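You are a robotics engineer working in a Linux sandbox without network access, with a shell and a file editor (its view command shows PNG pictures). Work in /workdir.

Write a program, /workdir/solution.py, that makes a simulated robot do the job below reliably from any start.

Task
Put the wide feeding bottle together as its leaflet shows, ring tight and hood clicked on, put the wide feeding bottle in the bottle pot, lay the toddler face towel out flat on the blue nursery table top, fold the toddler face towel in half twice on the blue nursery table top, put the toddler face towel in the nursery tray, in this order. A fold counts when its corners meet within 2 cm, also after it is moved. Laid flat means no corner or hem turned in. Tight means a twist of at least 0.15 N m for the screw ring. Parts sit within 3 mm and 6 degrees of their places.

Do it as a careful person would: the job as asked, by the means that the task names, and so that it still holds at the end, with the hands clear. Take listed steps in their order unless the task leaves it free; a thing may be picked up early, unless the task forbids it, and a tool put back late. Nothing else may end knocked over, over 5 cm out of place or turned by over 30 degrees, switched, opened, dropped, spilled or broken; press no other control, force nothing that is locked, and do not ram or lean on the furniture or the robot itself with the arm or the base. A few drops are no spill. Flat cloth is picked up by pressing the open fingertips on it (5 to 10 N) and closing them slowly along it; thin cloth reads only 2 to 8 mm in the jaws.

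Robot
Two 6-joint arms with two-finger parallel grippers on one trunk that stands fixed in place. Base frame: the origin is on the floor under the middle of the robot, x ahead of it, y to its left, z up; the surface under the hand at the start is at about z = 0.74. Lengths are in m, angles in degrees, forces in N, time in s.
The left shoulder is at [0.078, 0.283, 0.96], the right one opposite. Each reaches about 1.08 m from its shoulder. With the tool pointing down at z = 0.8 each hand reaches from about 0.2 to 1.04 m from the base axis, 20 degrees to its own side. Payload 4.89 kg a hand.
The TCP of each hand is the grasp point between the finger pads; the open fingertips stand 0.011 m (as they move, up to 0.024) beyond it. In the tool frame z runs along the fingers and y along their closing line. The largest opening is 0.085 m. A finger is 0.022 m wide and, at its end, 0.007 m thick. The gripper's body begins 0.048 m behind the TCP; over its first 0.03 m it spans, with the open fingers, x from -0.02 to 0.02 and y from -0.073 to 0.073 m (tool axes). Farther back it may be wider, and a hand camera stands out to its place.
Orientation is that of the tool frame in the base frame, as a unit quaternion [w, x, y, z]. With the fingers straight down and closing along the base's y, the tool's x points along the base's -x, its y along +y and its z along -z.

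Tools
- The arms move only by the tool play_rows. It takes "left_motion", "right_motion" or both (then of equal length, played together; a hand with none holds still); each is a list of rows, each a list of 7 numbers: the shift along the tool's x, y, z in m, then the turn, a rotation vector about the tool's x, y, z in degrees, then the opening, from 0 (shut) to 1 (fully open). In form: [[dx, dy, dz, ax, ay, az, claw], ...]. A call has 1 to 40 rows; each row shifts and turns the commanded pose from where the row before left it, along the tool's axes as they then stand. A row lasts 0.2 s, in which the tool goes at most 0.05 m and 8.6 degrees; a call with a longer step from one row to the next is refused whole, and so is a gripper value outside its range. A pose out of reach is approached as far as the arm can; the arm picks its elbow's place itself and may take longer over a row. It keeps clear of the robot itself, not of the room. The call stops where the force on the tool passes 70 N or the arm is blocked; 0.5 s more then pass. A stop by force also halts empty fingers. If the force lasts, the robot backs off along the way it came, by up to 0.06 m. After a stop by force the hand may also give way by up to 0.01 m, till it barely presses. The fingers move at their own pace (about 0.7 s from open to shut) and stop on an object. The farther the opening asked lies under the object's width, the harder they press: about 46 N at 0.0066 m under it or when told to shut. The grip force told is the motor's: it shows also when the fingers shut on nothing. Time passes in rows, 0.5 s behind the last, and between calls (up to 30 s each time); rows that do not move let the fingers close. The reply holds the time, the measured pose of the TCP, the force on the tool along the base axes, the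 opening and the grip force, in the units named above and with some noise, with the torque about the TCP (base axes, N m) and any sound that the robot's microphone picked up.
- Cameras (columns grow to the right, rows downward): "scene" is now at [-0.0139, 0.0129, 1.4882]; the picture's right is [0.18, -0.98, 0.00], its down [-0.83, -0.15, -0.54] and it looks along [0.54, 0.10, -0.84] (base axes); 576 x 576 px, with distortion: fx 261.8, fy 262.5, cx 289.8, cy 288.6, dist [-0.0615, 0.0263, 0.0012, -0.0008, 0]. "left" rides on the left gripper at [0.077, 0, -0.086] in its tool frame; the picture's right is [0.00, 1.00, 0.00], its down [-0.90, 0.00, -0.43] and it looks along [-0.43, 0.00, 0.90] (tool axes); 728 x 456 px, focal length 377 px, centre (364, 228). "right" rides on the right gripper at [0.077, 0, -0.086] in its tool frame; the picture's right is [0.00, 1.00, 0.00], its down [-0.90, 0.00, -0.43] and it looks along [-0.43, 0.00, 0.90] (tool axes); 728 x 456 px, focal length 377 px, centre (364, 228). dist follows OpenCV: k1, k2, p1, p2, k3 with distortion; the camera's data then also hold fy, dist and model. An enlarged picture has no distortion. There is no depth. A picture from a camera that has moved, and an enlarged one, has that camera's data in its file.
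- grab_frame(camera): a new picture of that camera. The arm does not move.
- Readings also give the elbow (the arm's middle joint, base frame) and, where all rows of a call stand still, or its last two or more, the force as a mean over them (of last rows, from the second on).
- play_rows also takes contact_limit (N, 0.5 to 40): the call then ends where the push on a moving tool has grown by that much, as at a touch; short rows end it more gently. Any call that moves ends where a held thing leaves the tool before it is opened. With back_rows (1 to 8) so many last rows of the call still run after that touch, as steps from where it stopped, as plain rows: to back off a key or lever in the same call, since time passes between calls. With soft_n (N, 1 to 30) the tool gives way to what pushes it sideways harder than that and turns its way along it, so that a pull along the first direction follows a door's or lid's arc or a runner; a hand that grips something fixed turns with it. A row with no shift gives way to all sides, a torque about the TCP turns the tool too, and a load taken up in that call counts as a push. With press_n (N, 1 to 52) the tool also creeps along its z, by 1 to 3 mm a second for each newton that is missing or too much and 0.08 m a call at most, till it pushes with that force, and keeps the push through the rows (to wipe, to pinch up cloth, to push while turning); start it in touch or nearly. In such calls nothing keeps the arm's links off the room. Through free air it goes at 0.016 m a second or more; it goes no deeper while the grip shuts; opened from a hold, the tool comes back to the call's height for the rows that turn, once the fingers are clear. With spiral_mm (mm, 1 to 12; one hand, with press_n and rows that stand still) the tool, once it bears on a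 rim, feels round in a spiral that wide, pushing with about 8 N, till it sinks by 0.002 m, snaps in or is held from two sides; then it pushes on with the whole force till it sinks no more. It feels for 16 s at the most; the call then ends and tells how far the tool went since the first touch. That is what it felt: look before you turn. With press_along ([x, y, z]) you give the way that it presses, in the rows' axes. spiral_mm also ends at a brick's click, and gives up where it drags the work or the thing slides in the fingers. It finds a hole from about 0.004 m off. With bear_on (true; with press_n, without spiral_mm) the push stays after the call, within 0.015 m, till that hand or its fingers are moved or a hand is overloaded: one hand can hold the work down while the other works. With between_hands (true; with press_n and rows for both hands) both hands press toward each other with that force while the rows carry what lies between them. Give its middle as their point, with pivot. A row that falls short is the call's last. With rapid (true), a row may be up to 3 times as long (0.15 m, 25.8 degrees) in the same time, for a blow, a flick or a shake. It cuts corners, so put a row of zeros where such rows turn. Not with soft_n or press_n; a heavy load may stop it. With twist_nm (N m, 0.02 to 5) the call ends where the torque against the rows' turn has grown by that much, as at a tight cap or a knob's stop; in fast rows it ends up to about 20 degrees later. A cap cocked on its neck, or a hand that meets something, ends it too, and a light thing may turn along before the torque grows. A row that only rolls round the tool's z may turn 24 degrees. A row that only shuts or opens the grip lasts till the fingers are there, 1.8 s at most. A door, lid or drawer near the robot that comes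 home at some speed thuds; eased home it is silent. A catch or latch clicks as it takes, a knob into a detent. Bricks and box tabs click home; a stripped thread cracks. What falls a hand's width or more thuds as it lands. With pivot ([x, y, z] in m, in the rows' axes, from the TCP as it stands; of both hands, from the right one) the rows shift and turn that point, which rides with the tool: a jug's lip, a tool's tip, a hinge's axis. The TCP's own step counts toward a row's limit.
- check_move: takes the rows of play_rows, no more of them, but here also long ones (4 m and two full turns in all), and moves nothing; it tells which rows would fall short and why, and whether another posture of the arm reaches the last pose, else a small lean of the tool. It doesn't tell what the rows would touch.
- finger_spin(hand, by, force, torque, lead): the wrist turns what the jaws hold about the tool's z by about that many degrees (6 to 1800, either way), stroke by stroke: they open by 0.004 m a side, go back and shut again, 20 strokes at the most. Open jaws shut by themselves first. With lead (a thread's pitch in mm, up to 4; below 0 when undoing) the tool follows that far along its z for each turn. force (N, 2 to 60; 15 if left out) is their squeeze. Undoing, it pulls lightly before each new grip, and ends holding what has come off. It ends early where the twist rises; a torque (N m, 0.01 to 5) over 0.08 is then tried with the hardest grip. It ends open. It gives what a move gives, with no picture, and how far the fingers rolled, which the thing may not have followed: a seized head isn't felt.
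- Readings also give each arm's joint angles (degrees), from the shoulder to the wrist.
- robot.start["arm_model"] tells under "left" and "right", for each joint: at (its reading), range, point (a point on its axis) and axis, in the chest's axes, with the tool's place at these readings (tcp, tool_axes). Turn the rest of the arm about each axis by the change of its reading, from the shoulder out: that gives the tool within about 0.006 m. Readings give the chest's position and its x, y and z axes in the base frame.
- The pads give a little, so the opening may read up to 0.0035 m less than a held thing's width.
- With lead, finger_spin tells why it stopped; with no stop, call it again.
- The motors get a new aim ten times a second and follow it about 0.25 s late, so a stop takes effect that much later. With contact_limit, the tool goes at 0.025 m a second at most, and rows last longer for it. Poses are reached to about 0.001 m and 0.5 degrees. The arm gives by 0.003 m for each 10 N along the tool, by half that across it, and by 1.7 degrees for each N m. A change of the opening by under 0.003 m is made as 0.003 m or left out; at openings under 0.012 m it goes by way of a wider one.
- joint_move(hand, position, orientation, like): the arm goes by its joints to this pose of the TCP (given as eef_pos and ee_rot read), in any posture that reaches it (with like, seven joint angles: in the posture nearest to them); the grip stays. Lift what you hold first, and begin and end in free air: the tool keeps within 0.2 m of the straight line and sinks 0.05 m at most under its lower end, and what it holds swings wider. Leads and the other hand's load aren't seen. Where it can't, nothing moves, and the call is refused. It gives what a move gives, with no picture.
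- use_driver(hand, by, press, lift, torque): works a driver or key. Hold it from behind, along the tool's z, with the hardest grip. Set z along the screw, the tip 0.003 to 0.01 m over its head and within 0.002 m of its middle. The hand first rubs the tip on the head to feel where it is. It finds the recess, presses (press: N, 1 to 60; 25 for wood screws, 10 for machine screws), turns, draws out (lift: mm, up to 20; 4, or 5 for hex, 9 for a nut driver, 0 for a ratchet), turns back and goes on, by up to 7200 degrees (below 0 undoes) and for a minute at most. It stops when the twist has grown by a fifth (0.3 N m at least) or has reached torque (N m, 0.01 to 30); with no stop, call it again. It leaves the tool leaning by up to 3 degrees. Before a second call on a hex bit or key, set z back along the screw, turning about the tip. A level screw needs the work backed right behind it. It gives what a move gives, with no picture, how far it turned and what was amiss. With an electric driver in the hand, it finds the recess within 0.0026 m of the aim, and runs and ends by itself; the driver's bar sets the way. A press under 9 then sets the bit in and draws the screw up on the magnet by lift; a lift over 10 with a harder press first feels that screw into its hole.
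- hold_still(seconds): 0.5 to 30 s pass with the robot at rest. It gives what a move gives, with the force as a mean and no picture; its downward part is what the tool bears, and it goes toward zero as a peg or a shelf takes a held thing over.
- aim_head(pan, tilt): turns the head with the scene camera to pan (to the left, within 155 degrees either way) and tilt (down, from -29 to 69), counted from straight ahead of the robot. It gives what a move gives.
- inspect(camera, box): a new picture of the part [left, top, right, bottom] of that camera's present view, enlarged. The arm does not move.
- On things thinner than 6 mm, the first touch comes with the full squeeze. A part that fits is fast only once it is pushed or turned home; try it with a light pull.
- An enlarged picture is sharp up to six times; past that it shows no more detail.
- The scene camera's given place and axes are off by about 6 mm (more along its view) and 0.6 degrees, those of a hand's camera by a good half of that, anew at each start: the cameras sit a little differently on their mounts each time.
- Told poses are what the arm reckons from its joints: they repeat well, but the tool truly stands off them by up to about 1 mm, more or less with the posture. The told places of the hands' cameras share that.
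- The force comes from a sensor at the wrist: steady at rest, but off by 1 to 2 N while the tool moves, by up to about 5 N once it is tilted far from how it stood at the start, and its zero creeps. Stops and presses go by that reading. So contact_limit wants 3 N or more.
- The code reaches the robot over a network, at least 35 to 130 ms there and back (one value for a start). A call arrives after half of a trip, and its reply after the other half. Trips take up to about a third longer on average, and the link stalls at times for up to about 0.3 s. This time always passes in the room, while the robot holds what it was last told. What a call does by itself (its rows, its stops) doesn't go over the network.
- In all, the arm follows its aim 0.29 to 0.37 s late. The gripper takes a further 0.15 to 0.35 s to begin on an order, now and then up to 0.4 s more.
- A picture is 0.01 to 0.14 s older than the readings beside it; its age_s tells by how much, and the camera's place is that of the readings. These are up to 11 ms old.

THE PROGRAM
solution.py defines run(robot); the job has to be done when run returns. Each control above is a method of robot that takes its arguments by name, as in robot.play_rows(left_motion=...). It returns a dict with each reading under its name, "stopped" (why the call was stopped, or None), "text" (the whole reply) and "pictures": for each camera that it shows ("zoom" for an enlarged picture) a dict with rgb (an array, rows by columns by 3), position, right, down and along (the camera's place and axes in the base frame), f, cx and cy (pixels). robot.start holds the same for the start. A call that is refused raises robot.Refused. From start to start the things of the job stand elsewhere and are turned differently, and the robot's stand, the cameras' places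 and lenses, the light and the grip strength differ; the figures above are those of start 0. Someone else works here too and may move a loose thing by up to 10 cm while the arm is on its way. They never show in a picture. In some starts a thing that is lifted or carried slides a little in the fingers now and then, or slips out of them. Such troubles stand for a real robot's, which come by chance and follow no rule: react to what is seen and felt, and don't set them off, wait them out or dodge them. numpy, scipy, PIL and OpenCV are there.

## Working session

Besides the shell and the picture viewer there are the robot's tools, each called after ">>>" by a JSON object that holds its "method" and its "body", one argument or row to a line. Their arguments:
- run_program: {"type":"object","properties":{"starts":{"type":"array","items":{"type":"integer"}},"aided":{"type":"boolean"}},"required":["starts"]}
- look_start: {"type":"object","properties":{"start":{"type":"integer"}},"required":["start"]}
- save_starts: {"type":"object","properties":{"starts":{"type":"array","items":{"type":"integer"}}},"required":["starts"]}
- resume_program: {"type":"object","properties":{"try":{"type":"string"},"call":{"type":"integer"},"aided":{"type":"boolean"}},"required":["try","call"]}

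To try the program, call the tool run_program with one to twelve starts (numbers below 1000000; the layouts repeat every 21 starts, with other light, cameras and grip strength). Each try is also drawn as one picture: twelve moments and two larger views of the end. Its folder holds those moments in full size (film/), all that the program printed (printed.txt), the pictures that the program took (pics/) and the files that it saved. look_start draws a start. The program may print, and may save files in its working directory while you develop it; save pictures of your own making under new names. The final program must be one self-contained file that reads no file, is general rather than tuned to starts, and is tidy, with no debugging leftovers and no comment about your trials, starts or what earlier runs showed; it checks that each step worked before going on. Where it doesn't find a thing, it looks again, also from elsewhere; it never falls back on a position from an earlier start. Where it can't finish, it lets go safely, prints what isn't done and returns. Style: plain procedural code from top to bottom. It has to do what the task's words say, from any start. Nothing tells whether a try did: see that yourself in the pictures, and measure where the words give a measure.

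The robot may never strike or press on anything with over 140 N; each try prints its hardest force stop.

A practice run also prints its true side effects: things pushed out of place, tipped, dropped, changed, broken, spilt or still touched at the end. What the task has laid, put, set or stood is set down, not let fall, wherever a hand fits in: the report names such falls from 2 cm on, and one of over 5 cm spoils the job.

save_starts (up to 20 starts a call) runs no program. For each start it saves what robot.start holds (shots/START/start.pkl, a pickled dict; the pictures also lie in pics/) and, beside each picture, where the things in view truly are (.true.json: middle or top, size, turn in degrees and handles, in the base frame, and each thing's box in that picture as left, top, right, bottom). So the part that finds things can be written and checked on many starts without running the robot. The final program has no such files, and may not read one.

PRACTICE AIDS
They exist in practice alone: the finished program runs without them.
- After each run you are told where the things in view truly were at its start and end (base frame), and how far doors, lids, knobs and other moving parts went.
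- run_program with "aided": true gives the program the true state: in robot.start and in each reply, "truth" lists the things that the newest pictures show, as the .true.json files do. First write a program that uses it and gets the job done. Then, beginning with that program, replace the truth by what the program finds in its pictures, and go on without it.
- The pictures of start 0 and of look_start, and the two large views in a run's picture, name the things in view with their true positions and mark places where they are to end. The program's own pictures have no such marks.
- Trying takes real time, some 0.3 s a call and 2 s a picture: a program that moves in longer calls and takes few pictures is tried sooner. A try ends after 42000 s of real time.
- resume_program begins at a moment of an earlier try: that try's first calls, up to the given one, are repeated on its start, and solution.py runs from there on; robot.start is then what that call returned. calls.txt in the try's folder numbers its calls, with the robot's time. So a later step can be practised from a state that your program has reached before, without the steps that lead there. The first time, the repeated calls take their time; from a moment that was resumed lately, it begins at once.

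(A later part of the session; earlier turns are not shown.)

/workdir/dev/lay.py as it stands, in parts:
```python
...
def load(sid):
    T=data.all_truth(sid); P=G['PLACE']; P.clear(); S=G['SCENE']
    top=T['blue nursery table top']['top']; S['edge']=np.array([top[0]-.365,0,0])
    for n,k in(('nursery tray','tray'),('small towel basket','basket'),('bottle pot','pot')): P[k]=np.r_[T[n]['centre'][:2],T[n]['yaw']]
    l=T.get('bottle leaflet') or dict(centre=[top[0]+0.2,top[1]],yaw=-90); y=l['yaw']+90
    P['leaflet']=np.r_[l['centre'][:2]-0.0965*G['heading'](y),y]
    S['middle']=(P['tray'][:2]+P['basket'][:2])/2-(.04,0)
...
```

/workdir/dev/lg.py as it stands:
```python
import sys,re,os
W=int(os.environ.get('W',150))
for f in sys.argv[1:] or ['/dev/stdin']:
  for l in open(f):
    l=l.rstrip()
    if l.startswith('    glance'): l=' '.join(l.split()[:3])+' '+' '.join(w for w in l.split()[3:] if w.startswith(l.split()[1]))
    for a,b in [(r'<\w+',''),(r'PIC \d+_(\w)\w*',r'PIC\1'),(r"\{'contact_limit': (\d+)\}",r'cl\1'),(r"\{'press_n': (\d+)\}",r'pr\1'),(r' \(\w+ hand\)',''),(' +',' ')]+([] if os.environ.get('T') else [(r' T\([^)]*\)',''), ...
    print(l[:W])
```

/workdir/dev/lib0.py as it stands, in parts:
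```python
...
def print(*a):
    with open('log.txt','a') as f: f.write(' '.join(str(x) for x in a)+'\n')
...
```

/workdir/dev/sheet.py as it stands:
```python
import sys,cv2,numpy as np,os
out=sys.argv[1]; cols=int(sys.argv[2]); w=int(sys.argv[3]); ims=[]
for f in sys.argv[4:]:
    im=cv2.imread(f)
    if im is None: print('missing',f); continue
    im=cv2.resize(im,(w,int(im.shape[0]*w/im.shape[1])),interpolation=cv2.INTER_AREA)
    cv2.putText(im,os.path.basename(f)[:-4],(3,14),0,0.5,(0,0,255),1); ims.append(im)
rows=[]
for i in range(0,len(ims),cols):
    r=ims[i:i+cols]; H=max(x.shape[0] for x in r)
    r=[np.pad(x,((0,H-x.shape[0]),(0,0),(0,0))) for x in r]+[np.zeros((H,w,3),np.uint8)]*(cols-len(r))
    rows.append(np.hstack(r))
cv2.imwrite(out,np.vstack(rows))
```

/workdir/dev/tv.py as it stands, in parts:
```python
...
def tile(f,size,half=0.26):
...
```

>>> {"method": "run_program", "body": {
  "starts": [1,3,4,6,8,11,14,16],
  "aided": true
}}

```text
start 1: the program ran to its end; ended at 489 s after 247 calls; force stops 0; side effects: none; picture: runs/020_start1/film.png
truly, at the start (base frame, m): wide feeding bottle middle [0.489, 0.093, 0.792], turned 76.0 degrees; grip sleeve middle [0.626, 0.142, 0.756], turned -25.0 degrees; air vent middle [0.569, 0.227, 0.75], turned -62.0 degrees; amber teat middle [0.733, 0.19, 0.76], turned -52.0 degrees; screw ring middle [0.614, -0.062, 0.751], turned -107.0 degrees; teat hood middle [0.722, 0.048, 0.766], turned 111.0 degrees; bottle pot top [0.479, -0.108, 0.744], turned -80.0 degrees; toddler face towel middle [0.628, 0.425, 0.766], its own corners [[0.71, 0.454, 0.776], [0.72, 0.382, 0.749], [0.7, 0.405, 0.76], [0.561, 0.525, 0.747]], 26% lying open; blue nursery table top top [0.755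, 0.1, 0.74], turned -90.0 degrees; nursery tray top [0.69, -0.267, 0.744], turned -79.0 degrees; bottle pot middle [0.479, -0.108, 0.77], turned -80.0 degrees; small towel basket middle [0.653, 0.452, 0.762], turned -91.0 degrees; nursery tray middle [0.69, -0.267, 0.757], turned -79.0 degrees
truly, at the end (base frame, m): wide feeding bottle middle [0.482, -0.106, 0.796], turned 91.0 degrees; grip sleeve middle [0.481, -0.106, 0.771], turned -14.0 degrees; screw ring middle [0.482, -0.106, 0.849], turned -99.0 degrees; teat hood middle [0.482, -0.106, 0.875], turned 27.0 degrees; toddler face towel middle [0.691, -0.266, 0.757], its own corners [[0.649, -0.325, 0.747], [0.627, -0.339, 0.751], [0.639, -0.376, 0.747], [0.649, -0.355, 0.756]], 29% lying open; blue nursery table top top [0.755, 0.1, 0.74], turned -90.0 degrees; nursery tray top [0.689, -0.264, 0.744], turned -79.0 degrees; small towel basket middle [0.653, 0.452, 0.762], turned -91.0 degrees

start 3: the program ran to its end; ended at 906 s after 447 calls; force stops 0; side effects: none; picture: runs/020_start3/film.png
truly, at the start (base frame, m): wide feeding bottle middle [0.548, -0.04, 0.792], turned -22.0 degrees; grip sleeve middle [0.379, 0.013, 0.756], turned -171.0 degrees; air vent middle [0.401, 0.107, 0.75], turned 40.0 degrees; amber teat middle [0.636, -0.035, 0.76], turned -139.0 degrees; screw ring middle [0.634, 0.053, 0.751], turned -6.0 degrees; teat hood middle [0.358, -0.114, 0.766], turned -170.0 degrees; bottle pot top [0.35, -0.272, 0.744], turned -108.0 degrees; toddler face towel middle [0.528, 0.325, 0.766], its own corners [[0.611, 0.353, 0.776], [0.62, 0.283, 0.748], [0.602, 0.301, 0.761], [0.463, 0.423, 0.747]], 26% lying open; blue nursery table top top [0.655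, 0.0, 0.74], turned -90.0 degrees; nursery tray top [0.56, -0.245, 0.744], turned -87.0 degrees; nursery tray middle [0.56, -0.245, 0.757], turned -87.0 degrees; small towel basket middle [0.551, 0.349, 0.762], turned -91.0 degrees; bottle pot middle [0.35, -0.272, 0.77], turned -108.0 degrees; bottle leaflet middle [0.809, -0.04, 0.873], turned -90.0 degrees
truly, at the end (base frame, m): wide feeding bottle middle [0.348, -0.272, 0.796], turned -6.0 degrees; grip sleeve middle [0.349, -0.271, 0.771], turned -153.0 degrees; screw ring middle [0.348, -0.272, 0.849], turned -43.0 degrees; teat hood middle [0.348, -0.272, 0.875], turned 101.0 degrees; toddler face towel middle [0.572, 0.064, 0.746], its own corners [[0.622, 0.207, 0.743], [0.479, 0.24, 0.76], [0.438, -0.085, 0.75], [0.651, -0.116, 0.743]], 77% lying open; blue nursery table top top [0.655, 0.0, 0.74], turned -90.0 degrees; nursery tray top [0.561, -0.25, 0.744], turned -88.0 degrees; nursery tray middle [0.561, -0.25, 0.757], turned -88.0 degrees; small towel basket middle [0.551, 0.349, 0.762], turned -91.0 degrees; bottle leaflet middle [0.809, -0.04, 0.873], turned -90.0 degrees; bottle pot middle [0.35, -0.272, 0.77], turned -108.0 degrees
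, line 1357, in do_towel
    folded = fold_lengthwise(robot, spread_towel(robot, attempt))
                                    ~~~~~~~~~~~~^^^^^^^^^^^^^^^^
  File "solution.py", line 1249, in spread_towel
    raise GiveUp('the towel does not lie flat')
<run_path>.GiveUp: the towel does not lie flat

start 4: the program ran to its end; ended at 535 s after 259 calls; force stops 0; side effects: none; picture: runs/020_start4/film.png
truly, at the start (base frame, m): wide feeding bottle middle [0.639, 0.11, 0.792], turned -15.0 degrees; grip sleeve middle [0.539, -0.026, 0.756], turned 35.0 degrees; air vent middle [0.58, 0.186, 0.75], turned -144.0 degrees; amber teat middle [0.774, 0.07, 0.76], turned 114.0 degrees; screw ring middle [0.643, -0.003, 0.751], turned 153.0 degrees; teat hood middle [0.757, -0.114, 0.766], turned -74.0 degrees; toddler face towel middle [0.629, 0.373, 0.765], its own corners [[0.711, 0.403, 0.776], [0.72, 0.332, 0.748], [0.703, 0.354, 0.759], [0.563, 0.454, 0.777]], 28% lying open; blue nursery table top top [0.755, 0.05, 0.74], turned -90.0 degrees; nursery tray top [0.689, -0.291, 0.744], turned -91.0 degrees; bottle pot middle [0.465, -0.193, 0.77], turned -113.0 degrees; small towel basket middle [0.622, 0.36, 0.762], turned -81.0 degrees; nursery tray middle [0.689, -0.291, 0.757], turned -91.0 degrees
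truly, at the end (base frame, m): wide feeding bottle middle [0.445, -0.223, 0.796], turned -3.0 degrees; grip sleeve middle [0.445, -0.222, 0.771], turned 43.0 degrees; screw ring middle [0.445, -0.223, 0.849], turned 163.0 degrees; teat hood middle [0.445, -0.223, 0.875], turned -168.0 degrees; toddler face towel middle [0.697, -0.283, 0.757], its own corners [[0.642, -0.351, 0.769], [0.625, -0.367, 0.754], [0.627, -0.366, 0.747], [0.648, -0.354, 0.747]], 27% lying open; blue nursery table top top [0.755, 0.05, 0.74], turned -90.0 degrees; nursery tray top [0.689, -0.291, 0.744], turned -91.0 degrees; small towel basket middle [0.622, 0.361, 0.762], turned -82.0 degrees; bottle pot middle [0.446, -0.221, 0.77], turned -111.0 degrees

start 6: the program ran to its end; ended at 497 s after 262 calls; force stops 0; side effects: none; picture: runs/020_start6/film.png
truly, at the start (base frame, m): wide feeding bottle middle [0.609, 0.069, 0.792], turned 103.0 degrees; grip sleeve middle [0.435, 0.153, 0.756], turned -90.0 degrees; air vent middle [0.571, 0.185, 0.75], turned 9.0 degrees; amber teat middle [0.512, -0.062, 0.76], turned -162.0 degrees; screw ring middle [0.354, 0.049, 0.751], turned -8.0 degrees; teat hood middle [0.494, 0.069, 0.766], turned 174.0 degrees; bottle pot top [0.369, -0.248, 0.744], turned -110.0 degrees; toddler face towel middle [0.529, 0.426, 0.767], its own corners [[0.611, 0.455, 0.776], [0.62, 0.383, 0.747], [0.602, 0.406, 0.762], [0.461, 0.524, 0.747]], 26% lying open; blue nursery table top top [0.655, 0.1, 0.74], turned -90.0 degrees; nursery tray top [0.583, -0.267, 0.744], turned -88.0 degrees; nursery tray middle [0.583, -0.267, 0.757], turned -88.0 degrees; small towel basket middle [0.539, 0.457, 0.762], turned -93.0 degrees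; bottle pot middle [0.369, -0.248, 0.77], turned -110.0 degrees; bottle leaflet middle [0.848, 0.052, 0.873], turned -83.0 degrees
truly, at the end (base frame, m): wide feeding bottle middle [0.367, -0.247, 0.796], turned 111.0 degrees; grip sleeve middle [0.367, -0.246, 0.771], turned -5.0 degrees; screw ring middle [0.367, -0.247, 0.849], turned -15.0 degrees; teat hood middle [0.367, -0.247, 0.875], turned 82.0 degrees; bottle pot top [0.369, -0.248, 0.744], turned -110.0 degrees; toddler face towel middle [0.579, -0.257, 0.757], its own corners [[0.486, -0.276, 0.747], [0.521, -0.333, 0.753], [0.502, -0.35, 0.748], [0.501, -0.302, 0.747]], 30% lying open; blue nursery table top top [0.655, 0.1, 0.74], turned -90.0 degrees; nursery tray top [0.583, -0.267, 0.744], turned -88.0 degrees; small towel basket middle [0.539, 0.457, 0.762], turned -93.0 degrees; bottle pot middle [0.369, -0.248, 0.77], turned -110.0 degrees; nursery tray middle [0.583, -0.267, 0.757], turned -88.0 degrees

start 8: the program ran to its end; ended at 549 s after 254 calls; force stops 1, the hardest at 70 N; side effects: none; picture: runs/020_start8/film.png
truly, at the start (base frame, m): wide feeding bottle middle [0.543, 0.072, 0.792], turned 172.0 degrees; grip sleeve middle [0.535, 0.202, 0.756], turned -88.0 degrees; air vent middle [0.629, -0.064, 0.75], turned 132.0 degrees; amber teat middle [0.702, 0.065, 0.76], turned 142.0 degrees; screw ring middle [0.353, -0.065, 0.751], turned -99.0 degrees; teat hood middle [0.458, -0.095, 0.766], turned 140.0 degrees; bottle pot top [0.388, 0.022, 0.744], turned 93.0 degrees; toddler face towel middle [0.529, 0.373, 0.765], its own corners [[0.611, 0.405, 0.776], [0.62, 0.332, 0.747], [0.604, 0.361, 0.763], [0.462, 0.472, 0.747]],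 28% lying open; blue nursery table top top [0.655, 0.05, 0.74], turned -90.0 degrees; nursery tray top [0.545, -0.301, 0.744], turned -77.0 degrees; small towel basket middle [0.534, 0.396, 0.762], turned -68.0 degrees; bottle leaflet middle [0.855, 0.1, 0.873], turned -94.0 degrees; nursery tray middle [0.545, -0.301, 0.757], turned -77.0 degrees; bottle pot middle [0.388, 0.022, 0.77], turned 93.0 degrees
truly, at the end (base frame, m): wide feeding bottle middle [0.64, 0.208, 0.766], turned 32.0 degrees; grip sleeve middle [0.629, -0.042, 0.756], turned 117.0 degrees; air vent middle [0.651, -0.187, 0.75], turned 151.0 degrees; screw ring middle [0.352, -0.064, 0.751], turned -99.0 degrees; teat hood middle [0.469, -0.004, 0.771], turned -46.0 degrees; bottle pot top [0.388, 0.022, 0.744], turned 93.0 degrees; toddler face towel middle [0.571, -0.023, 0.763], its own corners [[0.492, -0.123, 0.763], [0.428, 0.031, 0.756], [0.522, 0.006, 0.779], [0.744, 0.016, 0.743]], 29% lying open; blue nursery table top top [0.655, 0.05, 0.74], turned -90.0 degrees; nursery tray top [0.545, -0.301, 0.744], turned -77.0 degrees; bottle pot middle [0.388, 0.022, 0.77], turned 93.0 degrees; nursery tray middle [0.545, -0.301, 0.757], turned -77.0 degrees; bottle leaflet middle [0.864, 0.097, 0.873], turned -94.0 degrees; small towel basket middle [0.534, 0.396, 0.762], turned -68.0 degrees
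, line 1357, in do_towel
    folded = fold_lengthwise(robot, spread_towel(robot, attempt))
                                    ~~~~~~~~~~~~^^^^^^^^^^^^^^^^
  File "solution.py", line 1249, in spread_towel
    raise GiveUp('the towel does not lie flat')
<run_path>.GiveUp: the towel does not lie flat

start 11: the program ran to its end; ended at 706 s after 316 calls; force stops 0; side effects: none; picture: runs/020_start11/film.png
truly, at the start (base frame, m): wide feeding bottle middle [0.347, -0.123, 0.792], turned -6.0 degrees; grip sleeve middle [0.487, 0.125, 0.756], turned 92.0 degrees; air vent middle [0.603, -0.005, 0.75], turned 161.0 degrees; amber teat middle [0.478, -0.174, 0.76], turned 97.0 degrees; screw ring middle [0.504, -0.09, 0.751], turned 96.0 degrees; teat hood middle [0.619, -0.101, 0.766], turned 62.0 degrees; bottle pot top [0.406, 0.032, 0.744], turned 100.0 degrees; toddler face towel middle [0.531, 0.325, 0.766], its own corners [[0.611, 0.354, 0.776], [0.62, 0.283, 0.747], [0.603, 0.299, 0.758], [0.468, 0.424, 0.747]], 26% lying open; blue nursery table top top [0.655, 0.0, 0.74], turned -90.0 degrees; nursery tray top [0.487, -0.363, 0.744], turned -88.0 degrees; small towel basket middle [0.55, 0.355, 0.762], turned -120.0 degrees; bottle pot middle [0.406, 0.032, 0.77], turned 100.0 degrees; nursery tray middle [0.487, -0.363, 0.757], turned -88.0 degrees; bottle leaflet middle [0.826, -0.108, 0.873], turned -106.0 degrees
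truly, at the end (base frame, m): wide feeding bottle middle [0.373, 0.049, 0.796], turned 4.0 degrees; grip sleeve middle [0.373, 0.048, 0.771], turned 104.0 degrees; screw ring middle [0.373, 0.049, 0.849], turned 104.0 degrees; teat hood middle [0.373, 0.049, 0.875], turned -29.0 degrees; bottle pot top [0.375, 0.047, 0.744], turned 97.0 degrees; toddler face towel middle [0.503, 0.001, 0.75], its own corners [[0.653, 0.142, 0.743], [0.589, -0.007, 0.743], [0.351, -0.146, 0.748], [0.467, -0.051, 0.743]], 55% lying open; blue nursery table top top [0.655, 0.0, 0.74], turned -90.0 degrees; bottle leaflet middle [0.826, -0.108, 0.873], turned -106.0 degrees; bottle pot middle [0.375, 0.047, 0.77], turned 97.0 degrees; small towel basket middle [0.55, 0.355, 0.762], turned -120.0 degrees
, line 1357, in do_towel
    folded = fold_lengthwise(robot, spread_towel(robot, attempt))
                                    ~~~~~~~~~~~~^^^^^^^^^^^^^^^^
  File "solution.py", line 1249, in spread_towel
    raise GiveUp('the towel does not lie flat')
<run_path>.GiveUp: the towel does not lie flat

start 14: the program ran to its end; ended at 427 s after 236 calls; force stops 0; side effects: none; picture: runs/020_start14/film.png
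truly, at the start (base frame, m): wide feeding bottle middle [0.635, 0.16, 0.792], turned 1.0 degrees; grip sleeve middle [0.534, 0.243, 0.756], turned -49.0 degrees; air vent middle [0.595, -0.034, 0.75], turned -176.0 degrees; amber teat middle [0.648, 0.032, 0.76], turned 26.0 degrees; screw ring middle [0.732, 0.01, 0.751], turned 92.0 degrees; teat hood middle [0.762, 0.144, 0.766], turned 52.0 degrees; bottle pot top [0.49, 0.029, 0.744], turned 54.0 degrees; toddler face towel middle [0.627, 0.429, 0.767], its own corners [[0.707, 0.458, 0.785], [0.715, 0.388, 0.762], [0.698, 0.406, 0.772], [0.559, 0.527, 0.747]], 26% lying open; blue nursery table top top [0.755, 0.1, 0.74], turned -90.0 degrees; nursery tray top [0.657, -0.246, 0.744], turned -87.0 degrees; nursery tray middle [0.657, -0.246, 0.757], turned -87.0 degrees; small towel basket middle [0.629, 0.462, 0.762], turned -69.0 degrees; bottle pot middle [0.49, 0.029, 0.77], turned 54.0 degrees
truly, at the end (base frame, m): wide feeding bottle middle [0.461, -0.15, 0.798], turned -2.0 degrees; grip sleeve middle [0.73, 0.104, 0.756], turned -1.0 degrees; air vent middle [0.595, -0.056, 0.75], turned -167.0 degrees; amber teat middle [0.605, -0.021, 0.751], turned 53.0 degrees; screw ring middle [0.861, 0.006, 0.751], turned 64.0 degrees; teat hood middle [0.826, 0.164, 0.766], turned 14.0 degrees; bottle pot top [0.49, 0.029, 0.744], turned 54.0 degrees; toddler face towel middle [0.686, 0.137, 0.768], its own corners [[0.615, 0.149, 0.743], [0.741, 0.286, 0.777], [0.622, 0.138, 0.744], [0.629, 0.159, 0.766]], 22% lying open; blue nursery table top top [0.755, 0.1, 0.74], turned -90.0 degrees; nursery tray top [0.657, -0.246, 0.744], turned -87.0 degrees; bottle pot middle [0.49, 0.029, 0.77], turned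 54.0 degrees; bottle leaflet middle [0.971, 0.1, 0.873], turned -82.0 degrees; small towel basket middle [0.629, 0.462, 0.762], turned -69.0 degrees; nursery tray middle [0.657, -0.246, 0.757], turned -87.0 degrees
, line 1357, in do_towel
    folded = fold_lengthwise(robot, spread_towel(robot, attempt))
                                    ~~~~~~~~~~~~^^^^^^^^^^^^^^^^
  File "solution.py", line 1249, in spread_towel
    raise GiveUp('the towel does not lie flat')
<run_path>.GiveUp: the towel does not lie flat

start 16: the program ran to its end; ended at 585 s after 284 calls; force stops 0; side effects: none; picture: runs/020_start16/film.png
truly, at the start (base frame, m): wide feeding bottle middle [0.572, -0.169, 0.792], turned -120.0 degrees; grip sleeve middle [0.628, 0.018, 0.756], turned 166.0 degrees; air vent middle [0.518, -0.004, 0.75], turned -128.0 degrees; amber teat middle [0.48, -0.068, 0.76], turned -95.0 degrees; screw ring middle [0.336, 0.026, 0.751], turned 101.0 degrees; teat hood middle [0.603, -0.081, 0.766], turned 14.0 degrees; bottle pot top [0.375, -0.236, 0.744], turned -88.0 degrees; toddler face towel middle [0.529, 0.322, 0.765], its own corners [[0.611, 0.354, 0.776], [0.62, 0.283, 0.748], [0.603, 0.306, 0.759], [0.466, 0.42, 0.747]], 28% lying open; blue nursery table top top [0.655, 0.0, 0.74], turned -90.0 degrees; nursery tray top [0.645, -0.37, 0.744], turned -119.0 degrees; nursery tray middle [0.645, -0.37, 0.757], turned -119.0 degrees; small towel basket middle [0.546, 0.326, 0.762], turned -107.0 degrees; bottle leaflet middle [0.825, 0.048, 0.873], turned -92.0 degrees; bottle pot middle [0.375, -0.236, 0.77], turned -88.0 degrees
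truly, at the end (base frame, m): wide feeding bottle middle [0.376, -0.237, 0.796], turned -105.0 degrees; grip sleeve middle [0.376, -0.236, 0.771], turned 162.0 degrees; screw ring middle [0.376, -0.237, 0.849], turned 103.0 degrees; teat hood middle [0.376, -0.237, 0.875], turned -78.0 degrees; bottle pot top [0.375, -0.236, 0.744], turned -88.0 degrees; toddler face towel middle [0.647, -0.383, 0.763], its own corners [[0.585, -0.374, 0.747], [0.574, -0.486, 0.743], [0.619, -0.277, 0.784], [0.558, -0.368, 0.748]], 35% lying open; blue nursery table top top [0.655, 0.0, 0.74], turned -90.0 degrees; nursery tray top [0.657, -0.351, 0.744], turned -119.0 degrees; small towel basket middle [0.546, 0.326, 0.762], turned -107.0 degrees; nursery tray middle [0.657, -0.351, 0.757], turned -119.0 degrees; bottle pot middle [0.375, -0.236, 0.77], turned -88.0 degrees
```

```bash
cd /workdir; W=170 python3 dev/lg.py runs/020_start8/log.txt | sed -n '1,/GIVEUP/p' | cut -c1-150 | awk 'NR>8' | head -90
```

```text
#7 9s close_on:592 R(540.6,74.2,850.1) o74.5 F-0.6 cl6
#8 PICr
 find_near bottle 0.60 d(2,1)
#9 12s close_on:604 R(540.5,74.3,850.3) o35.7 F-0.1
#10 14s carry:554 R(370.6,151.2,922.4) o35.7 F-0.9
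#11 15s set_down:567 R(370.8,151.6,868.9) o35.7 F-0.9
#12 17s set_down:568 R(371.1,151.6,850.3) o35.7 F0.2 cl4 row 6: touch
#13 19s release:543 R(370.9,151.1,925) o70.0 F-0.1
#14 21s travel:374 R(371.1,151.3,945.1) o74.5 F-0.8
#15 PICr bottle(373,151,792,0)
glance bottle True bottle(372,153)
#16 23s close_on:591 R(372.2,153.8,870.1) o74.1 F0.4
#17 24s close_on:592 R(372.4,153.6,850) o74.1 F-0.2 cl6
#18 PICr
 find_near bottle 0.59 d(2,1)
#19 27s close_on:599 R(372.4,153.7,850.2) o35.7 F-0.3
#20 31s close_on:601 R(372.4,153.7,850.4) o35.7 F0.3
#21 33s release:543 R(372.5,153.6,925.3) o74.1 F-0.4
#22 37s travel:374 R(536,205.1,925) o77.9 F-0.4
#23 PICr bottle(372,154,792,0)
glance sleeve True sleeve(539,204)
#24 38s close_on:591 R(539,204.5,824.8) o77.9 F-0.2
#25 42s close_on:592 R(538.8,204.3,764) o77.9 F0.9 cl6
#26 PICr
 find_near sleeve 0.51 d(-1.5,-5)
#27 43s close_on:599 R(538.7,204.3,764.4) o54.4 F0.2
#28 47s close_on:601 R(539,204.4,765.6) o26.9 F3.7
#29 52s carry:554 R(372.7,153.7,882.5) o26.9 F-1.1
#30 PICr sleeve(373,154,862,0)
 find_near bottle 0.57 d(-1.5,-1.5)
#31 53s mount_sleeve:720 R(373,153.7,881.9) o26.9 F19
#32 58s mount_sleeve:722 R(372.8,153.6,850.8) o45.9 F0 cl4 row 9: touch
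#33 60s mount_sleeve:726 R(372.8,154,848.4) o56.4 F-0.4 cl4 row 3: touch
#34 62s release:543 R(372.8,153.2,925.9) o75.5 F0.1
#35 PICr bottle(386,149,792,0) sleeve(389,150,824,14)
 find_near sleeve 0.30 d(11,9)
#36 64s travel:374 R(372.8,153.2,945.5) o75.5 F0.1
#37 PICr
glance bottle False bottle(372,154)
#38 66s park:365 R(445.8,-520.9,1057.8) o75.5 F-0.1
#39 PICs
#40 PICs
 survey leaflet(761,108) tray(541,-296) basket(541,398) vent(627,-62) teat(699,66) ring(352,-61) hood(457,-92) pot(389,24) bottle(394,158) sleeve(432,
#41 70s travel:374 R(394.2,156.6,938.5) o75.5 F-0.4
#42 PICr
glance bottle False bottle(394,158)
#43 72s park:365 R(453.2,-520.5,1060) o75.5 F-0.3
#44 PICs
#45 PICs
 survey leaflet(761,108) tray(541,-296) basket(541,398) vent(627,-62) teat(699,66) ring(352,-61) hood(457,-92) pot(389,24) sleeve(432,165) bottle(394,
#46 76s travel:374 R(394.1,160.4,945) o75.5 F-0.4
#47 PICr
glance bottle False bottle(394,159)
#48 80s park:365 R(451.5,-519,1061) o75.5 F-0.5
#49 PICs
#50 PICs
 survey leaflet(761,108) tray(541,-296) basket(541,398) vent(627,-62) teat(699,66) ring(352,-61) hood(457,-92) pot(389,24) sleeve(432,165) bottle(394,
#51 84s travel:374 R(395.5,160.1,944.7) o75.5 F-0.4
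#52 PICr
glance bottle False bottle(394,159)
#53 87s park:365 R(451,-518.6,1059.9) o75.5 F-0.9
#54 PICs
#55 PICs
 survey leaflet(761,108) tray(541,-296) basket(541,398) vent(627,-62) teat(699,66) ring(352,-61) hood(457,-92) pot(389,24) sleeve(432,164) bottle(394,
#56 91s travel:374 R(395.1,161,944.6) o75.5 F0.1
#57 PICr
glance bottle False bottle(394,159)
#58 94s park:365 R(450.8,-518.2,1058.9) o75.5 F-0.3
#59 PICs
#60 PICs
 survey leaflet(761,108) tray(541,-296) basket(541,398) vent(627,-62) teat(699,66) ring(352,-61) hood(457,-92) pot(389,24) sleeve(432,165) bottle(394,
#61 98s travel:374 R(395.5,160.2,944.5) o75.5 F-0.5
#62 PICr
glance bottle False bottle(394,159)
GIVEUP the bottle could not be gripped
```

```bash
cd /workdir; W=170 python3 dev/lg.py runs/020_start14/log.txt | sed -n '1,/GIVEUP/p' | cut -c1-150 | head -70
```

```text
#1 2s park:365 L(450.5,520.2,1060.1) o85.1 F0 R(450.6,-520.6,1059.7) o85.1 F0.1
#2 PICs bottle(635,160,792,0) sleeve(534,243,756,0) vent(595,-34,750,0) teat(648,32,760,0) ring(732,10,751,0) hood(762,144,766,0) towel (707,458,785) 
#3 PICs
 survey leaflet(860,96) tray(668,-240) basket(636,474) bottle(643,167) sleeve(539,250) vent(603,-28) teat(655,38) ring(740,16) hood(770,152) pot(496,3
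#4 7s travel:374 R(643,166.6,944.3) o74.5 F0.2
#5 PICr pot(490,29,770,0)
glance bottle True bottle(635,160)
#6 8s close_on:591 R(635.2,159.3,869.6) o74.5 F0.7
#7 11s close_on:592 R(633.7,160.1,849.8) o74.5 F-0.1 cl6
#8 PICr
 find_near bottle 0.71 d(0,0)
#9 13s close_on:604 R(633.7,160.1,849.9) o36.1 F-0.3
#10 16s carry:554 R(463.6,-119.1,921.4) o36.1 F-0.6
#11 17s set_down:567 R(463.6,-119,867.3) o36.1 F0.2
#12 19s set_down:568 R(463.7,-119.2,849.7) o36.1 F-0.3 cl4 row 6: touch
#13 21s release:543 R(463.4,-119.4,925.5) o69.9 F-0.8
#14 23s travel:374 R(463.2,-119.5,945) o74.1 F-0.4
#15 PICr bottle(465,-119,792,0)
glance bottle True bottle(464,-119)
#16 24s close_on:591 R(464.5,-119.4,870) o74.1 F-0.3
#17 26s close_on:592 R(464.4,-119.2,850.3) o74.1 F-0.2 cl6
#18 PICr
 find_near bottle 0.75 d(0.5,-0.5)
#19 28s close_on:599 R(464.3,-119.3,850.4) o36.1 F-0.1
#20 31s close_on:601 R(464.2,-119.3,850.5) o36.1 F0
#21 33s release:543 R(464.5,-119.3,925.3) o74.1 F-0.4
#22 36s travel:374 R(530.5,241.9,924.7) o77.9 F-0.2
#23 PICr
glance sleeve True sleeve(534,243)
#24 38s close_on:591 R(532.8,242.8,825.3) o77.9 F0.2
#25 42s close_on:592 R(533,242.2,764.1) o77.9 F0.6 cl6
#26 PICr
 find_near sleeve 0.94 d(-0.5,0)
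#27 43s close_on:599 R(533,242.2,764.3) o54.3 F0.5
#28 48s close_on:601 R(533.1,242.4,764.6) o28.1 F3.8
#29 52s carry:554 R(464.3,-120.4,881.6) o27.7 F-0.2
#30 PICr bottle(460,-150,798,30) sleeve(464,-120,855,4)
 find_near bottle 0.08 d(6,-2)
#31 55s carry:554 R(573.2,121,881.5) o27.7 F-0.3
#32 56s set_down:567 R(573.3,120.3,783.8) o27.7 F3.7
#33 57s set_down:568 R(573.4,120.3,783.9) o27.7 F0.3 cl4 row 2: touch
#34 60s release:543 R(573.1,120.2,926.3) o85.1 F-0.3
#35 62s park:365 R(451.5,-520.8,1061.9) o85.1 F-0.3
#36 PICs sleeve(573,121,756,0)
#37 PICs
 survey leaflet(852,90) tray(660,-246) basket(628,468) vent(594,-34) teat(645,32) ring(732,10) hood(761,146) pot(488,28) sleeve(570,121) bottle(465,-6
#38 64s travel:374 R(465.5,-604.3,944.5) o74.5 F0.3
#39 PICr
glance bottle False bottle(465,-604)
#40 66s park:365 R(449.9,-519.6,1059.3) o74.5 F-0.8
#41 PICs
#42 PICs
 survey leaflet(852,90) tray(660,-246) basket(628,468) vent(594,-35) teat(646,32) ring(732,10) hood(761,146) pot(488,28) sleeve(571,120) bottle(465,-6
#43 68s travel:374 R(465.4,-604.5,944.6) o74.5 F-0.5
#44 PICr
glance bottle False bottle(465,-604)
#45 69s park:365 R(450.4,-520.6,1059.1) o74.5 F-0.8
#46 PICs
#47 PICs
 survey leaflet(852,90) tray(660,-246) basket(628,468) vent(594,-36) teat(646,32) ring(732,10) hood(761,146) pot(488,27) sleeve(571,120) bottle(465,-6
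#48 71s travel:374 R(465.2,-604.2,944.6) o74.5 F-0.2
#49 PICr
glance bottle False bottle(465,-604)
#50 72s park:365 R(450.2,-520.2,1059.2) o74.5 F-1
#51 PICs
#52 PICs
 survey leaflet(852,90) tray(660,-246) basket(628,468) vent(594,-34) teat(646,32) ring(732,10) hood(761,146) pot(488,28) sleeve(571,120) bottle(465,-6
#53 74s travel:374 R(465.5,-604.5,944.9) o74.5 F-0.4
#54 PICr
glance bottle False bottle(465,-604)
```

```bash
cd /workdir; for f in runs/013_start* runs/020_start*; do echo "== $f"; W=120 python3 dev/lg.py $f/log.txt | grep -B3 -A4 -m1 "mount_sleeve" | grep -v "find_near" | sed 's/^#[0-9]* //; s/mount_sleeve:[0-9]*//; s/R([-0-9.]*,[-0-9.]*,/(/' | tr '\n' '|' | cut -c1-330; echo; done
```

```text
== runs/013_start0
PICr sleeve(362,301,873,0)|55s line_up:348 (882.4) o27.2 F0.4|56s  (872.5) o27.2 F0.9|59s  (847.7) o58.0 F0.5 cl4|62s  (810.2) o58.0 F0.8 cl4|64s release:520 (925.3) o74.8 F-0.3|PICr sleeve(364,301,767,0)|

== runs/013_start13
55s line_up:348 (882.1) o27.2 F-0.2|56s line_up:348 (882) o27.2 F-0.6|57s  (872.2) o27.2 F-0.1|60s  (846.8) o57.6 F0.3 cl4|62s  (810.1) o57.6 F0 cl4|64s release:520 (925.2) o74.9 F-0.4|PICr sleeve(441,279,767,0)|

== runs/013_start18
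PICr sleeve(526,-212,873,0)|53s line_up:348 (881.7) o27.6 F0|54s  (871.5) o27.6 F0.5|57s  (847.1) o58.1 F0.3 cl4|59s  (810.2) o58.8 F0.4 cl4|61s release:520 (925.9) o74.9 F0.3|PICr sleeve(525,-213,767,0)|

== runs/013_start3
51s line_up:348 (882) o27.6 F-0.5|52s line_up:348 (882) o27.6 F0.1|53s  (872.2) o27.6 F-0.2|56s  (847.4) o57.6 F0.2 cl4|58s  (809.6) o57.6 F-0.1 cl4|60s release:520 (924.9) o75.2 F-0.6|PICr sleeve(349,321,767,0)|

== runs/013_start6
47s carry:531 (881.3) o27.6 F-0.8|PICr sleeve(652,49,873,0)|48s  (872.2) o27.6 F0|51s  (847.1) o58.0 F0.1 cl4|52s  (845.8) o58.0 F0.4 cl4 row 3: touch|53s  (845.5) o58.0 F-0.5 cl4 row 3: touch|55s release:520 (926.9) o75.6 F-0.7|

== runs/013_start9
PICr sleeve(695,-101,873,0)|54s line_up:348 (882.9) o27.2 F0.4|55s  (873.2) o27.2 F0.9|59s  (848.2) o57.6 F0.9 cl4|61s  (809.7) o58.0 F0.9 cl4|63s release:520 (924.5) o74.8 F-0.1|PICr sleeve(696,-101,767,0)|

== runs/020_start1
48s carry:554 (880.7) o27.5 F0.5|PICr sleeve(472,72,873,0)|50s  (870.3) o27.5 F0.6|53s  (847.8) o58.3 F-0.3 cl4 row 9: touch|56s  (810.5) o58.3 F0.4 cl4|58s release:543 (925.6) o75.7 F-0.1|PICr sleeve(472,73,767,0)|

== runs/020_start11
50s carry:554 (882.5) o27.7 F-0.3|PICr sleeve(365,238,873,0)|51s  (873.6) o27.7 F0.3|54s  (848.1) o58.5 F0 cl4|57s  (809.7) o58.8 F0.1 cl4|59s release:543 (924.2) o75.6 F0.3|PICr sleeve(365,239,767,0)|

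== runs/020_start14

== runs/020_start16
73s carry:554 (881.9) o26.9 F-0.5|PICr sleeve(511,-226,873,0)|74s  (872) o26.9 F-0.6|78s  (847.4) o57.7 F-0.4 cl4|80s  (810.3) o57.7 F-0.4 cl4|83s release:543 (925.4) o74.8 F-0.2|PICr sleeve(511,-225,767,0)|

== runs/020_start3
PICr sleeve(348,318,873,0)|51s line_up:351 (882.6) o27.6 F-0.3|52s  (872.2) o27.6 F-0.6|55s  (847.4) o57.6 F0.4 cl4|58s  (810) o58.0 F0.2 cl4|60s release:543 (925.1) o74.8 F-0.5|PICr sleeve(349,320,767,0)|

== runs/020_start4
51s carry:554 (882) o27.6 F-0.6|PICr sleeve(456,104,873,0)|52s  (871.3) o27.6 F-0.1|54s  (871.8) o34.4 F0.7 cl4 row 1: touch|55s  (859.9) o58.8 F0.1 cl4|57s release:543 (925.1) o74.8 F-0.8|PICr sleeve(455,105,767,0)|

== runs/020_start6
48s carry:554 (881.5) o27.6 F-0.3|PICr sleeve(652,48,873,0)|49s  (871.6) o27.6 F0|53s  (846.3) o57.6 F0.4 cl4|55s  (809.6) o58.0 F0.4 cl4|57s release:543 (925.4) o74.8 F-0.8|PICr bottle(651,47,792,0) sleeve(652,47,767,0)|

== runs/020_start8
52s carry:554 (882.5) o26.9 F-1.1|PICr sleeve(373,154,862,0)|53s  (881.9) o26.9 F19|58s  (850.8) o45.9 F0 cl4 row 9: touch|60s  (848.4) o56.4 F-0.4 cl4 row 3: touch|62s release:543 (925.9) o75.5 F0.1|PICr bottle(386,149,792,0) sleeve(389,150,824,14)|
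Traceback (most recent call last):
  File "/workdir/dev/lg.py", line 8, in <module>
    print(l[:W])
    ~~~~~^^^^^^^
BrokenPipeError: [Errno 32] Broken pipe
Traceback (most recent call last):
  File "/workdir/dev/lg.py", line 8, in <module>
    print(l[:W])
    ~~~~~^^^^^^^
BrokenPipeError: [Errno 32] Broken pipe
Traceback (most recent call last):
  File "/workdir/dev/lg.py", line 8, in <module>
    print(l[:W])
    ~~~~~^^^^^^^
BrokenPipeError: [Errno 32] Broken pipe
Traceback (most recent call last):
  File "/workdir/dev/lg.py", line 8, in <module>
    print(l[:W])
    ~~~~~^^^^^^^
BrokenPipeError: [Errno 32] Broken pipe
Traceback (most recent call last):
  File "/workdir/dev/lg.py", line 8, in <module>
    print(l[:W])
    ~~~~~^^^^^^^
BrokenPipeError: [Errno 32] Broken pipe
Exception ignored on flushing sys.stdout:
BrokenPipeError: [Errno 32] Broken pipe
Traceback (most recent call last):
  File "/workdir/dev/lg.py", line 8, in <module>
    print(l[:W])
    ~~~~~^^^^^^^
BrokenPipeError: [Errno 32] Broken pipe
Traceback (most recent call last):
  File "/workdir/dev/lg.py", line 8, in <module>
    print(l[:W])
    ~~~~~^^^^^^^
BrokenPipeError: [Errno 32] Broken pipe
Traceback (most recent call last):
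  File "/workdir/dev/lg.py", line 8, in <module>
    print(l[:W])
    ~~~~~^^^^^^^
BrokenPipeError: [Errno 32] Broken pipe
```

```bash
cd /workdir; python3 dev/sheet.py /tmp/a.png 4 470 runs/020_start1/*_r_bring_over_bottle_mount_sleeve.jpg runs/020_start6/*_r_bring_over_bottle_mount_sleeve.jpg runs/020_start8/030*.jpg runs/020_start14/030*.jpg runs/020_start8/035*.jpg runs/020_start8/037*.jpg runs/020_start8/040*.jpg runs/020_start14/037*.jpg
```

```text
(no output)
```

View /tmp/a.png

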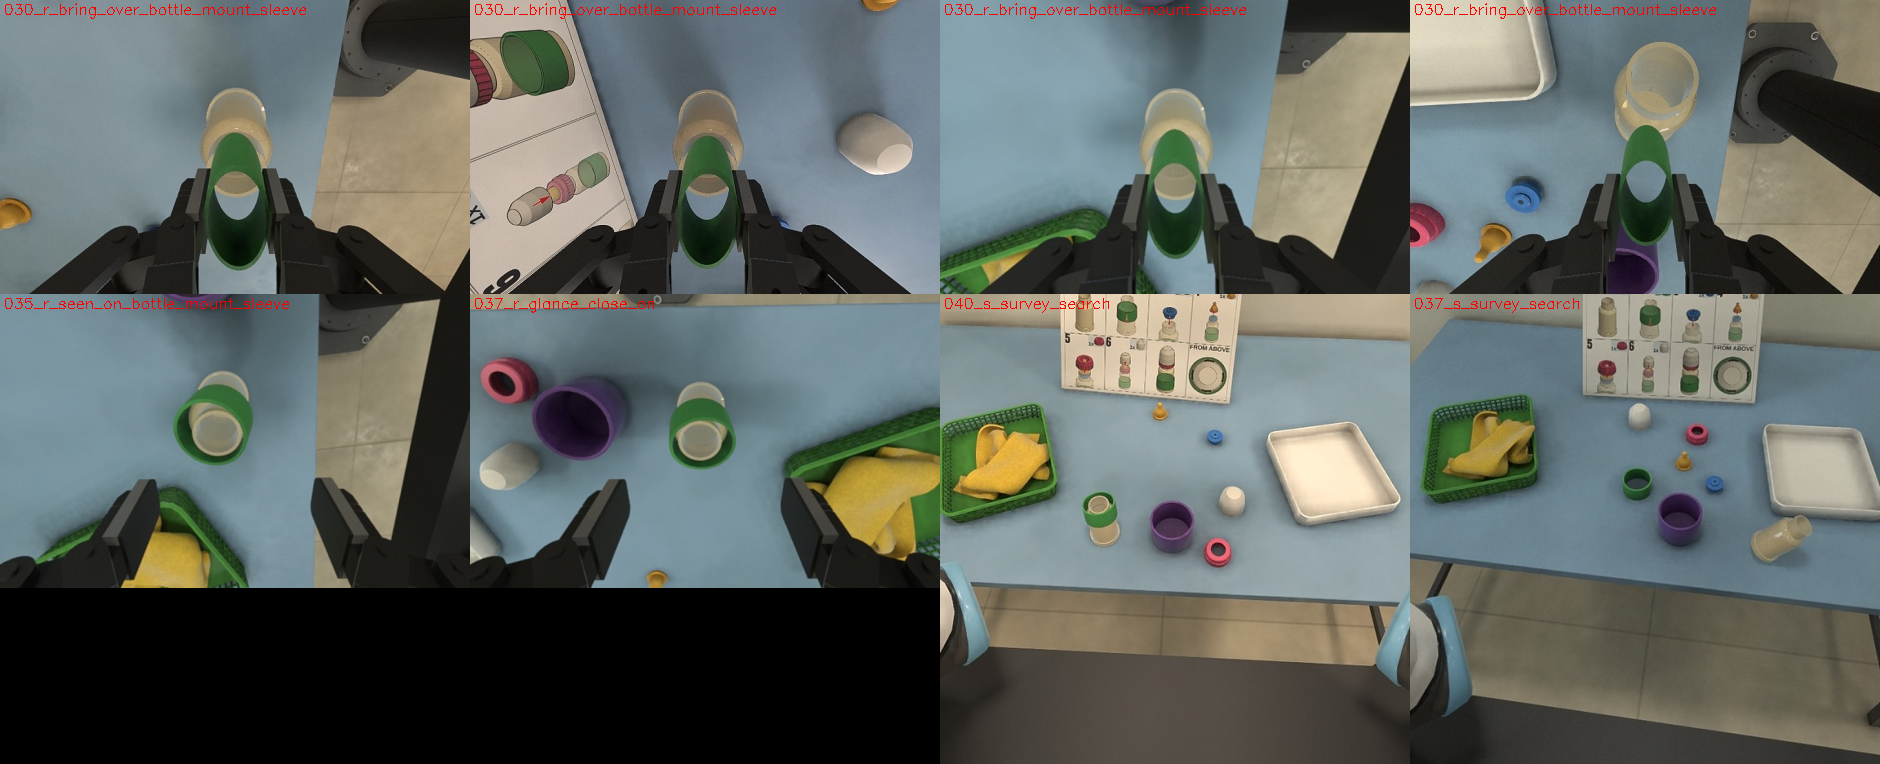

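```bash
cd /workdir; cat > dev/slide.py <<'E'
import sys,glob,pickle,numpy as np
N={'wide feeding bottle':'bottle','grip sleeve':'sleeve','air vent':'vent','amber teat':'teat','screw ring':'ring','teat hood':'hood'}
for d in sys.argv[1:]:
    out=[]
    for f in sorted(glob.glob(d+'/*_r_bring_over*.pkl')+glob.glob(d+'/*_r_glance_put*.pkl')):
        p,tr,x=pickle.load(open(f,'rb')); t=np.array(x['R']['right_eef_pos'])
        c=[(np.linalg.norm(np.array(q['centre'])-t),N[q['name']],q) for q in tr or [] if q['name'] in N and 'centre' in q]
        if c: _,n,q=min(c,key=lambda a:a[0]); out.append(f"{n}{(t[2]-q['centre'][2])*1000:.0f}/{q['tilt']:.0f}")
    print(d[5:],*out)
E
python3 dev/slide.py runs/009_* runs/013_* runs/020_*; for s in 1 3 4 6 11 16; do echo "== $s"; W=170 T=1 python3 dev/lg.py runs/020_start$s/log.txt | grep "twist\|reseat\|tighten_ring.*cl4\|heard" | sed 's/R([-0-9.]*,[-0-9.]*,/(/; s/{.twist_nm.: 0.25}//; s/the torque grew by the amount asked//; s/F([^)]*)//' | cut -c1-100 | tr '\n' '|' | cut -c1-900; echo; done
```

```text
009_start0 sleeve8/0 vent21/0 teat14/1 ring11/0 ring11/0 ring11/0 hood8/0 hood9/1
009_start13 sleeve23/1
009_start18 sleeve9/0
009_start3
009_start6 sleeve8/0
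009_start9 sleeve9/0
013_start0 sleeve9/0 vent23/0 teat14/0 ring12/0 hood9/0 hood5/0
013_start13 sleeve9/0 vent22/0 teat14/1 ring11/0 hood8/0 hood5/1 hood5/0 hood4/0 hood5/1 hood5/1
013_start18 sleeve9/0 vent21/1 teat17/1 ring11/0 hood8/0 hood4/0
013_start3 sleeve10/0 vent21/0 teat15/0 ring11/0 hood8/0 hood5/1
013_start6 sleeve8/0 vent22/0 teat14/0 ring11/0 hood8/0 hood6/1
013_start9 sleeve10/0 vent22/0 teat14/1 ring10/0 hood9/0 hood7/1
020_start1 sleeve8/0 vent21/0 teat14/1 ring11/0 hood8/0 hood3/1
020_start11 sleeve9/0 vent22/0 teat15/1 ring11/0 hood8/0 hood7/1
020_start14 sleeve27/4
020_start16 sleeve9/0 vent22/0 teat13/0 ring11/0 hood7/0 hood3/0
020_start3 sleeve9/0 vent22/0 teat14/1 ring12/0 hood8/0 hood3/1
020_start4 sleeve9/0 vent22/0 teat14/1 ring11/0 hood8/0 hood4/0
020_start6 sleeve8/0 vent21/0 teat16/4 ring10/0 hood9/0 hood6/1
020_start8 sleeve20/0
== 1
#114 202s turn_ring:781 (1035.9) o50.5  T(-21,-36,-1) |#116 213s turn_ring:781 (1033.6) o48.7  T(25,-30,-4)  row 24: |#120 224s tighten_ring:824 (855.3) o48.7  T(0,-1,3) cl4 row 7: touch|#135 250s mount_hood:845 (875.1) o50.8  T(2,6,3) pr35 heard: snap|

== 3
#89 149s carry:554 (924.6) o10.0  row 11: the held thing left the tool heard: thud|#113 204s turn_ring:781 (1036.9) o50.4  T(24,25,1) |#115 216s turn_ring:781 (1034.5) o48.8  T(-25,-27,-12)  row 24: |#119 227s tighten_ring:824 (856.6) o48.8  T(4,13,2) cl4 row 7: touch|#133 252s mount_hood:845 (874.4) o49.6  T(-10,8,-1) pr35 heard: snap|

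== 4
#111 202s turn_ring:781 (1036.4) o49.6  T(27,35,2) |#113 213s turn_ring:781 (1033.8) o48.8  T(20,1,-6)  row 24: |#117 225s tighten_ring:824 (856.7) o48.8  T(-6,10,3) cl4 row 7: touch|#133 254s mount_hood:845 (874.5) o50.0  T(-12,17,6) pr35 heard: snap|

== 6
#100 174s turn_ring:781 (1036.3) o50.4  T(12,12,2) |#102 185s turn_ring:781 (1033.7) o48.8  T(-8,-55,-19)  row 24: |#106 198s tighten_ring:824 (855.7) o48.8  T(4,-10,0) cl4 row 7: touch|#123 223s mount_hood:845 (876.8) o50.0  T(-3,6,6) pr35 heard: snap|

== 11
#109 204s turn_ring:781 (1036.6) o49.3  T(9,31,3) |#111 215s turn_ring:781 (1034.4) o49.3  T(3,7,-4)  row 24: |#115 227s tighten_ring:824 (856.2) o49.3  T(0,2,-1) cl4 row 8: touch|#130 254s mount_hood:845 (878.3) o50.4  T(5,-8,3) pr35 heard: snap|

== 16
#114 211s turn_ring:781 (1037.3) o50.1  T(0,-20,2) |#116 223s turn_ring:781 (1033.8) o49.3  T(4,-39,-3)  row 24: |#120 235s tighten_ring:824 (854.5) o49.3  T(-1,0,1) cl4 row 8: touch|#137 262s mount_hood:845 (873.5) o50.1  T(6,27,4) pr45 heard: snap|
```

```bash
cd /workdir; cat > dev/tsheet.sh <<'E'
#!/bin/bash
# tsheet.sh out cols size rundirs... : towel states (repeats left out), one block of rows per run
out=$1; cols=$2; size=$3; shift 3; cd /workdir
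python3 - "$out" "$cols" "$size" "$@" <<'P'
import sys,glob,pickle,numpy as np,cv2
sys.path.insert(0,'dev'); import tv
out,cols,size=sys.argv[1],int(sys.argv[2]),int(sys.argv[3]); ims=[]
for d in sys.argv[4:]:
    old=None; k=0
    for f in sorted(glob.glob(d+'/*_s_look_at_towel_*.pkl'),key=lambda f:int(f.split('/')[-1].split('_')[0]))[1::2]:
        t=[t for t in pickle.load(open(f,'rb'))[1] or [] if 'own_corners' in t]
        c=np.array(t[0]['own_corners']) if t else None
        if c is not None and (old is None or np.abs(c-old).max()>0.012):
            if old is not None: ims.append(tv.tile(f,size,0.25))
            old=c
        elif c is None:
            k+=1
            if k>2: ims.append(tv.tile(f,size,0.25))
ims+=[np.zeros((size,size,3),np.uint8)]*(-len(ims)%cols)
cv2.imwrite(out,np.vstack([np.hstack(ims[i:i+cols]) for i in range(0,len(ims),cols)]))
P
E
chmod +x dev/tsheet.sh; dev/tsheet.sh /tmp/a.png 8 240 runs/020_start{1,4,6,16}
```

```text
(no output)
```

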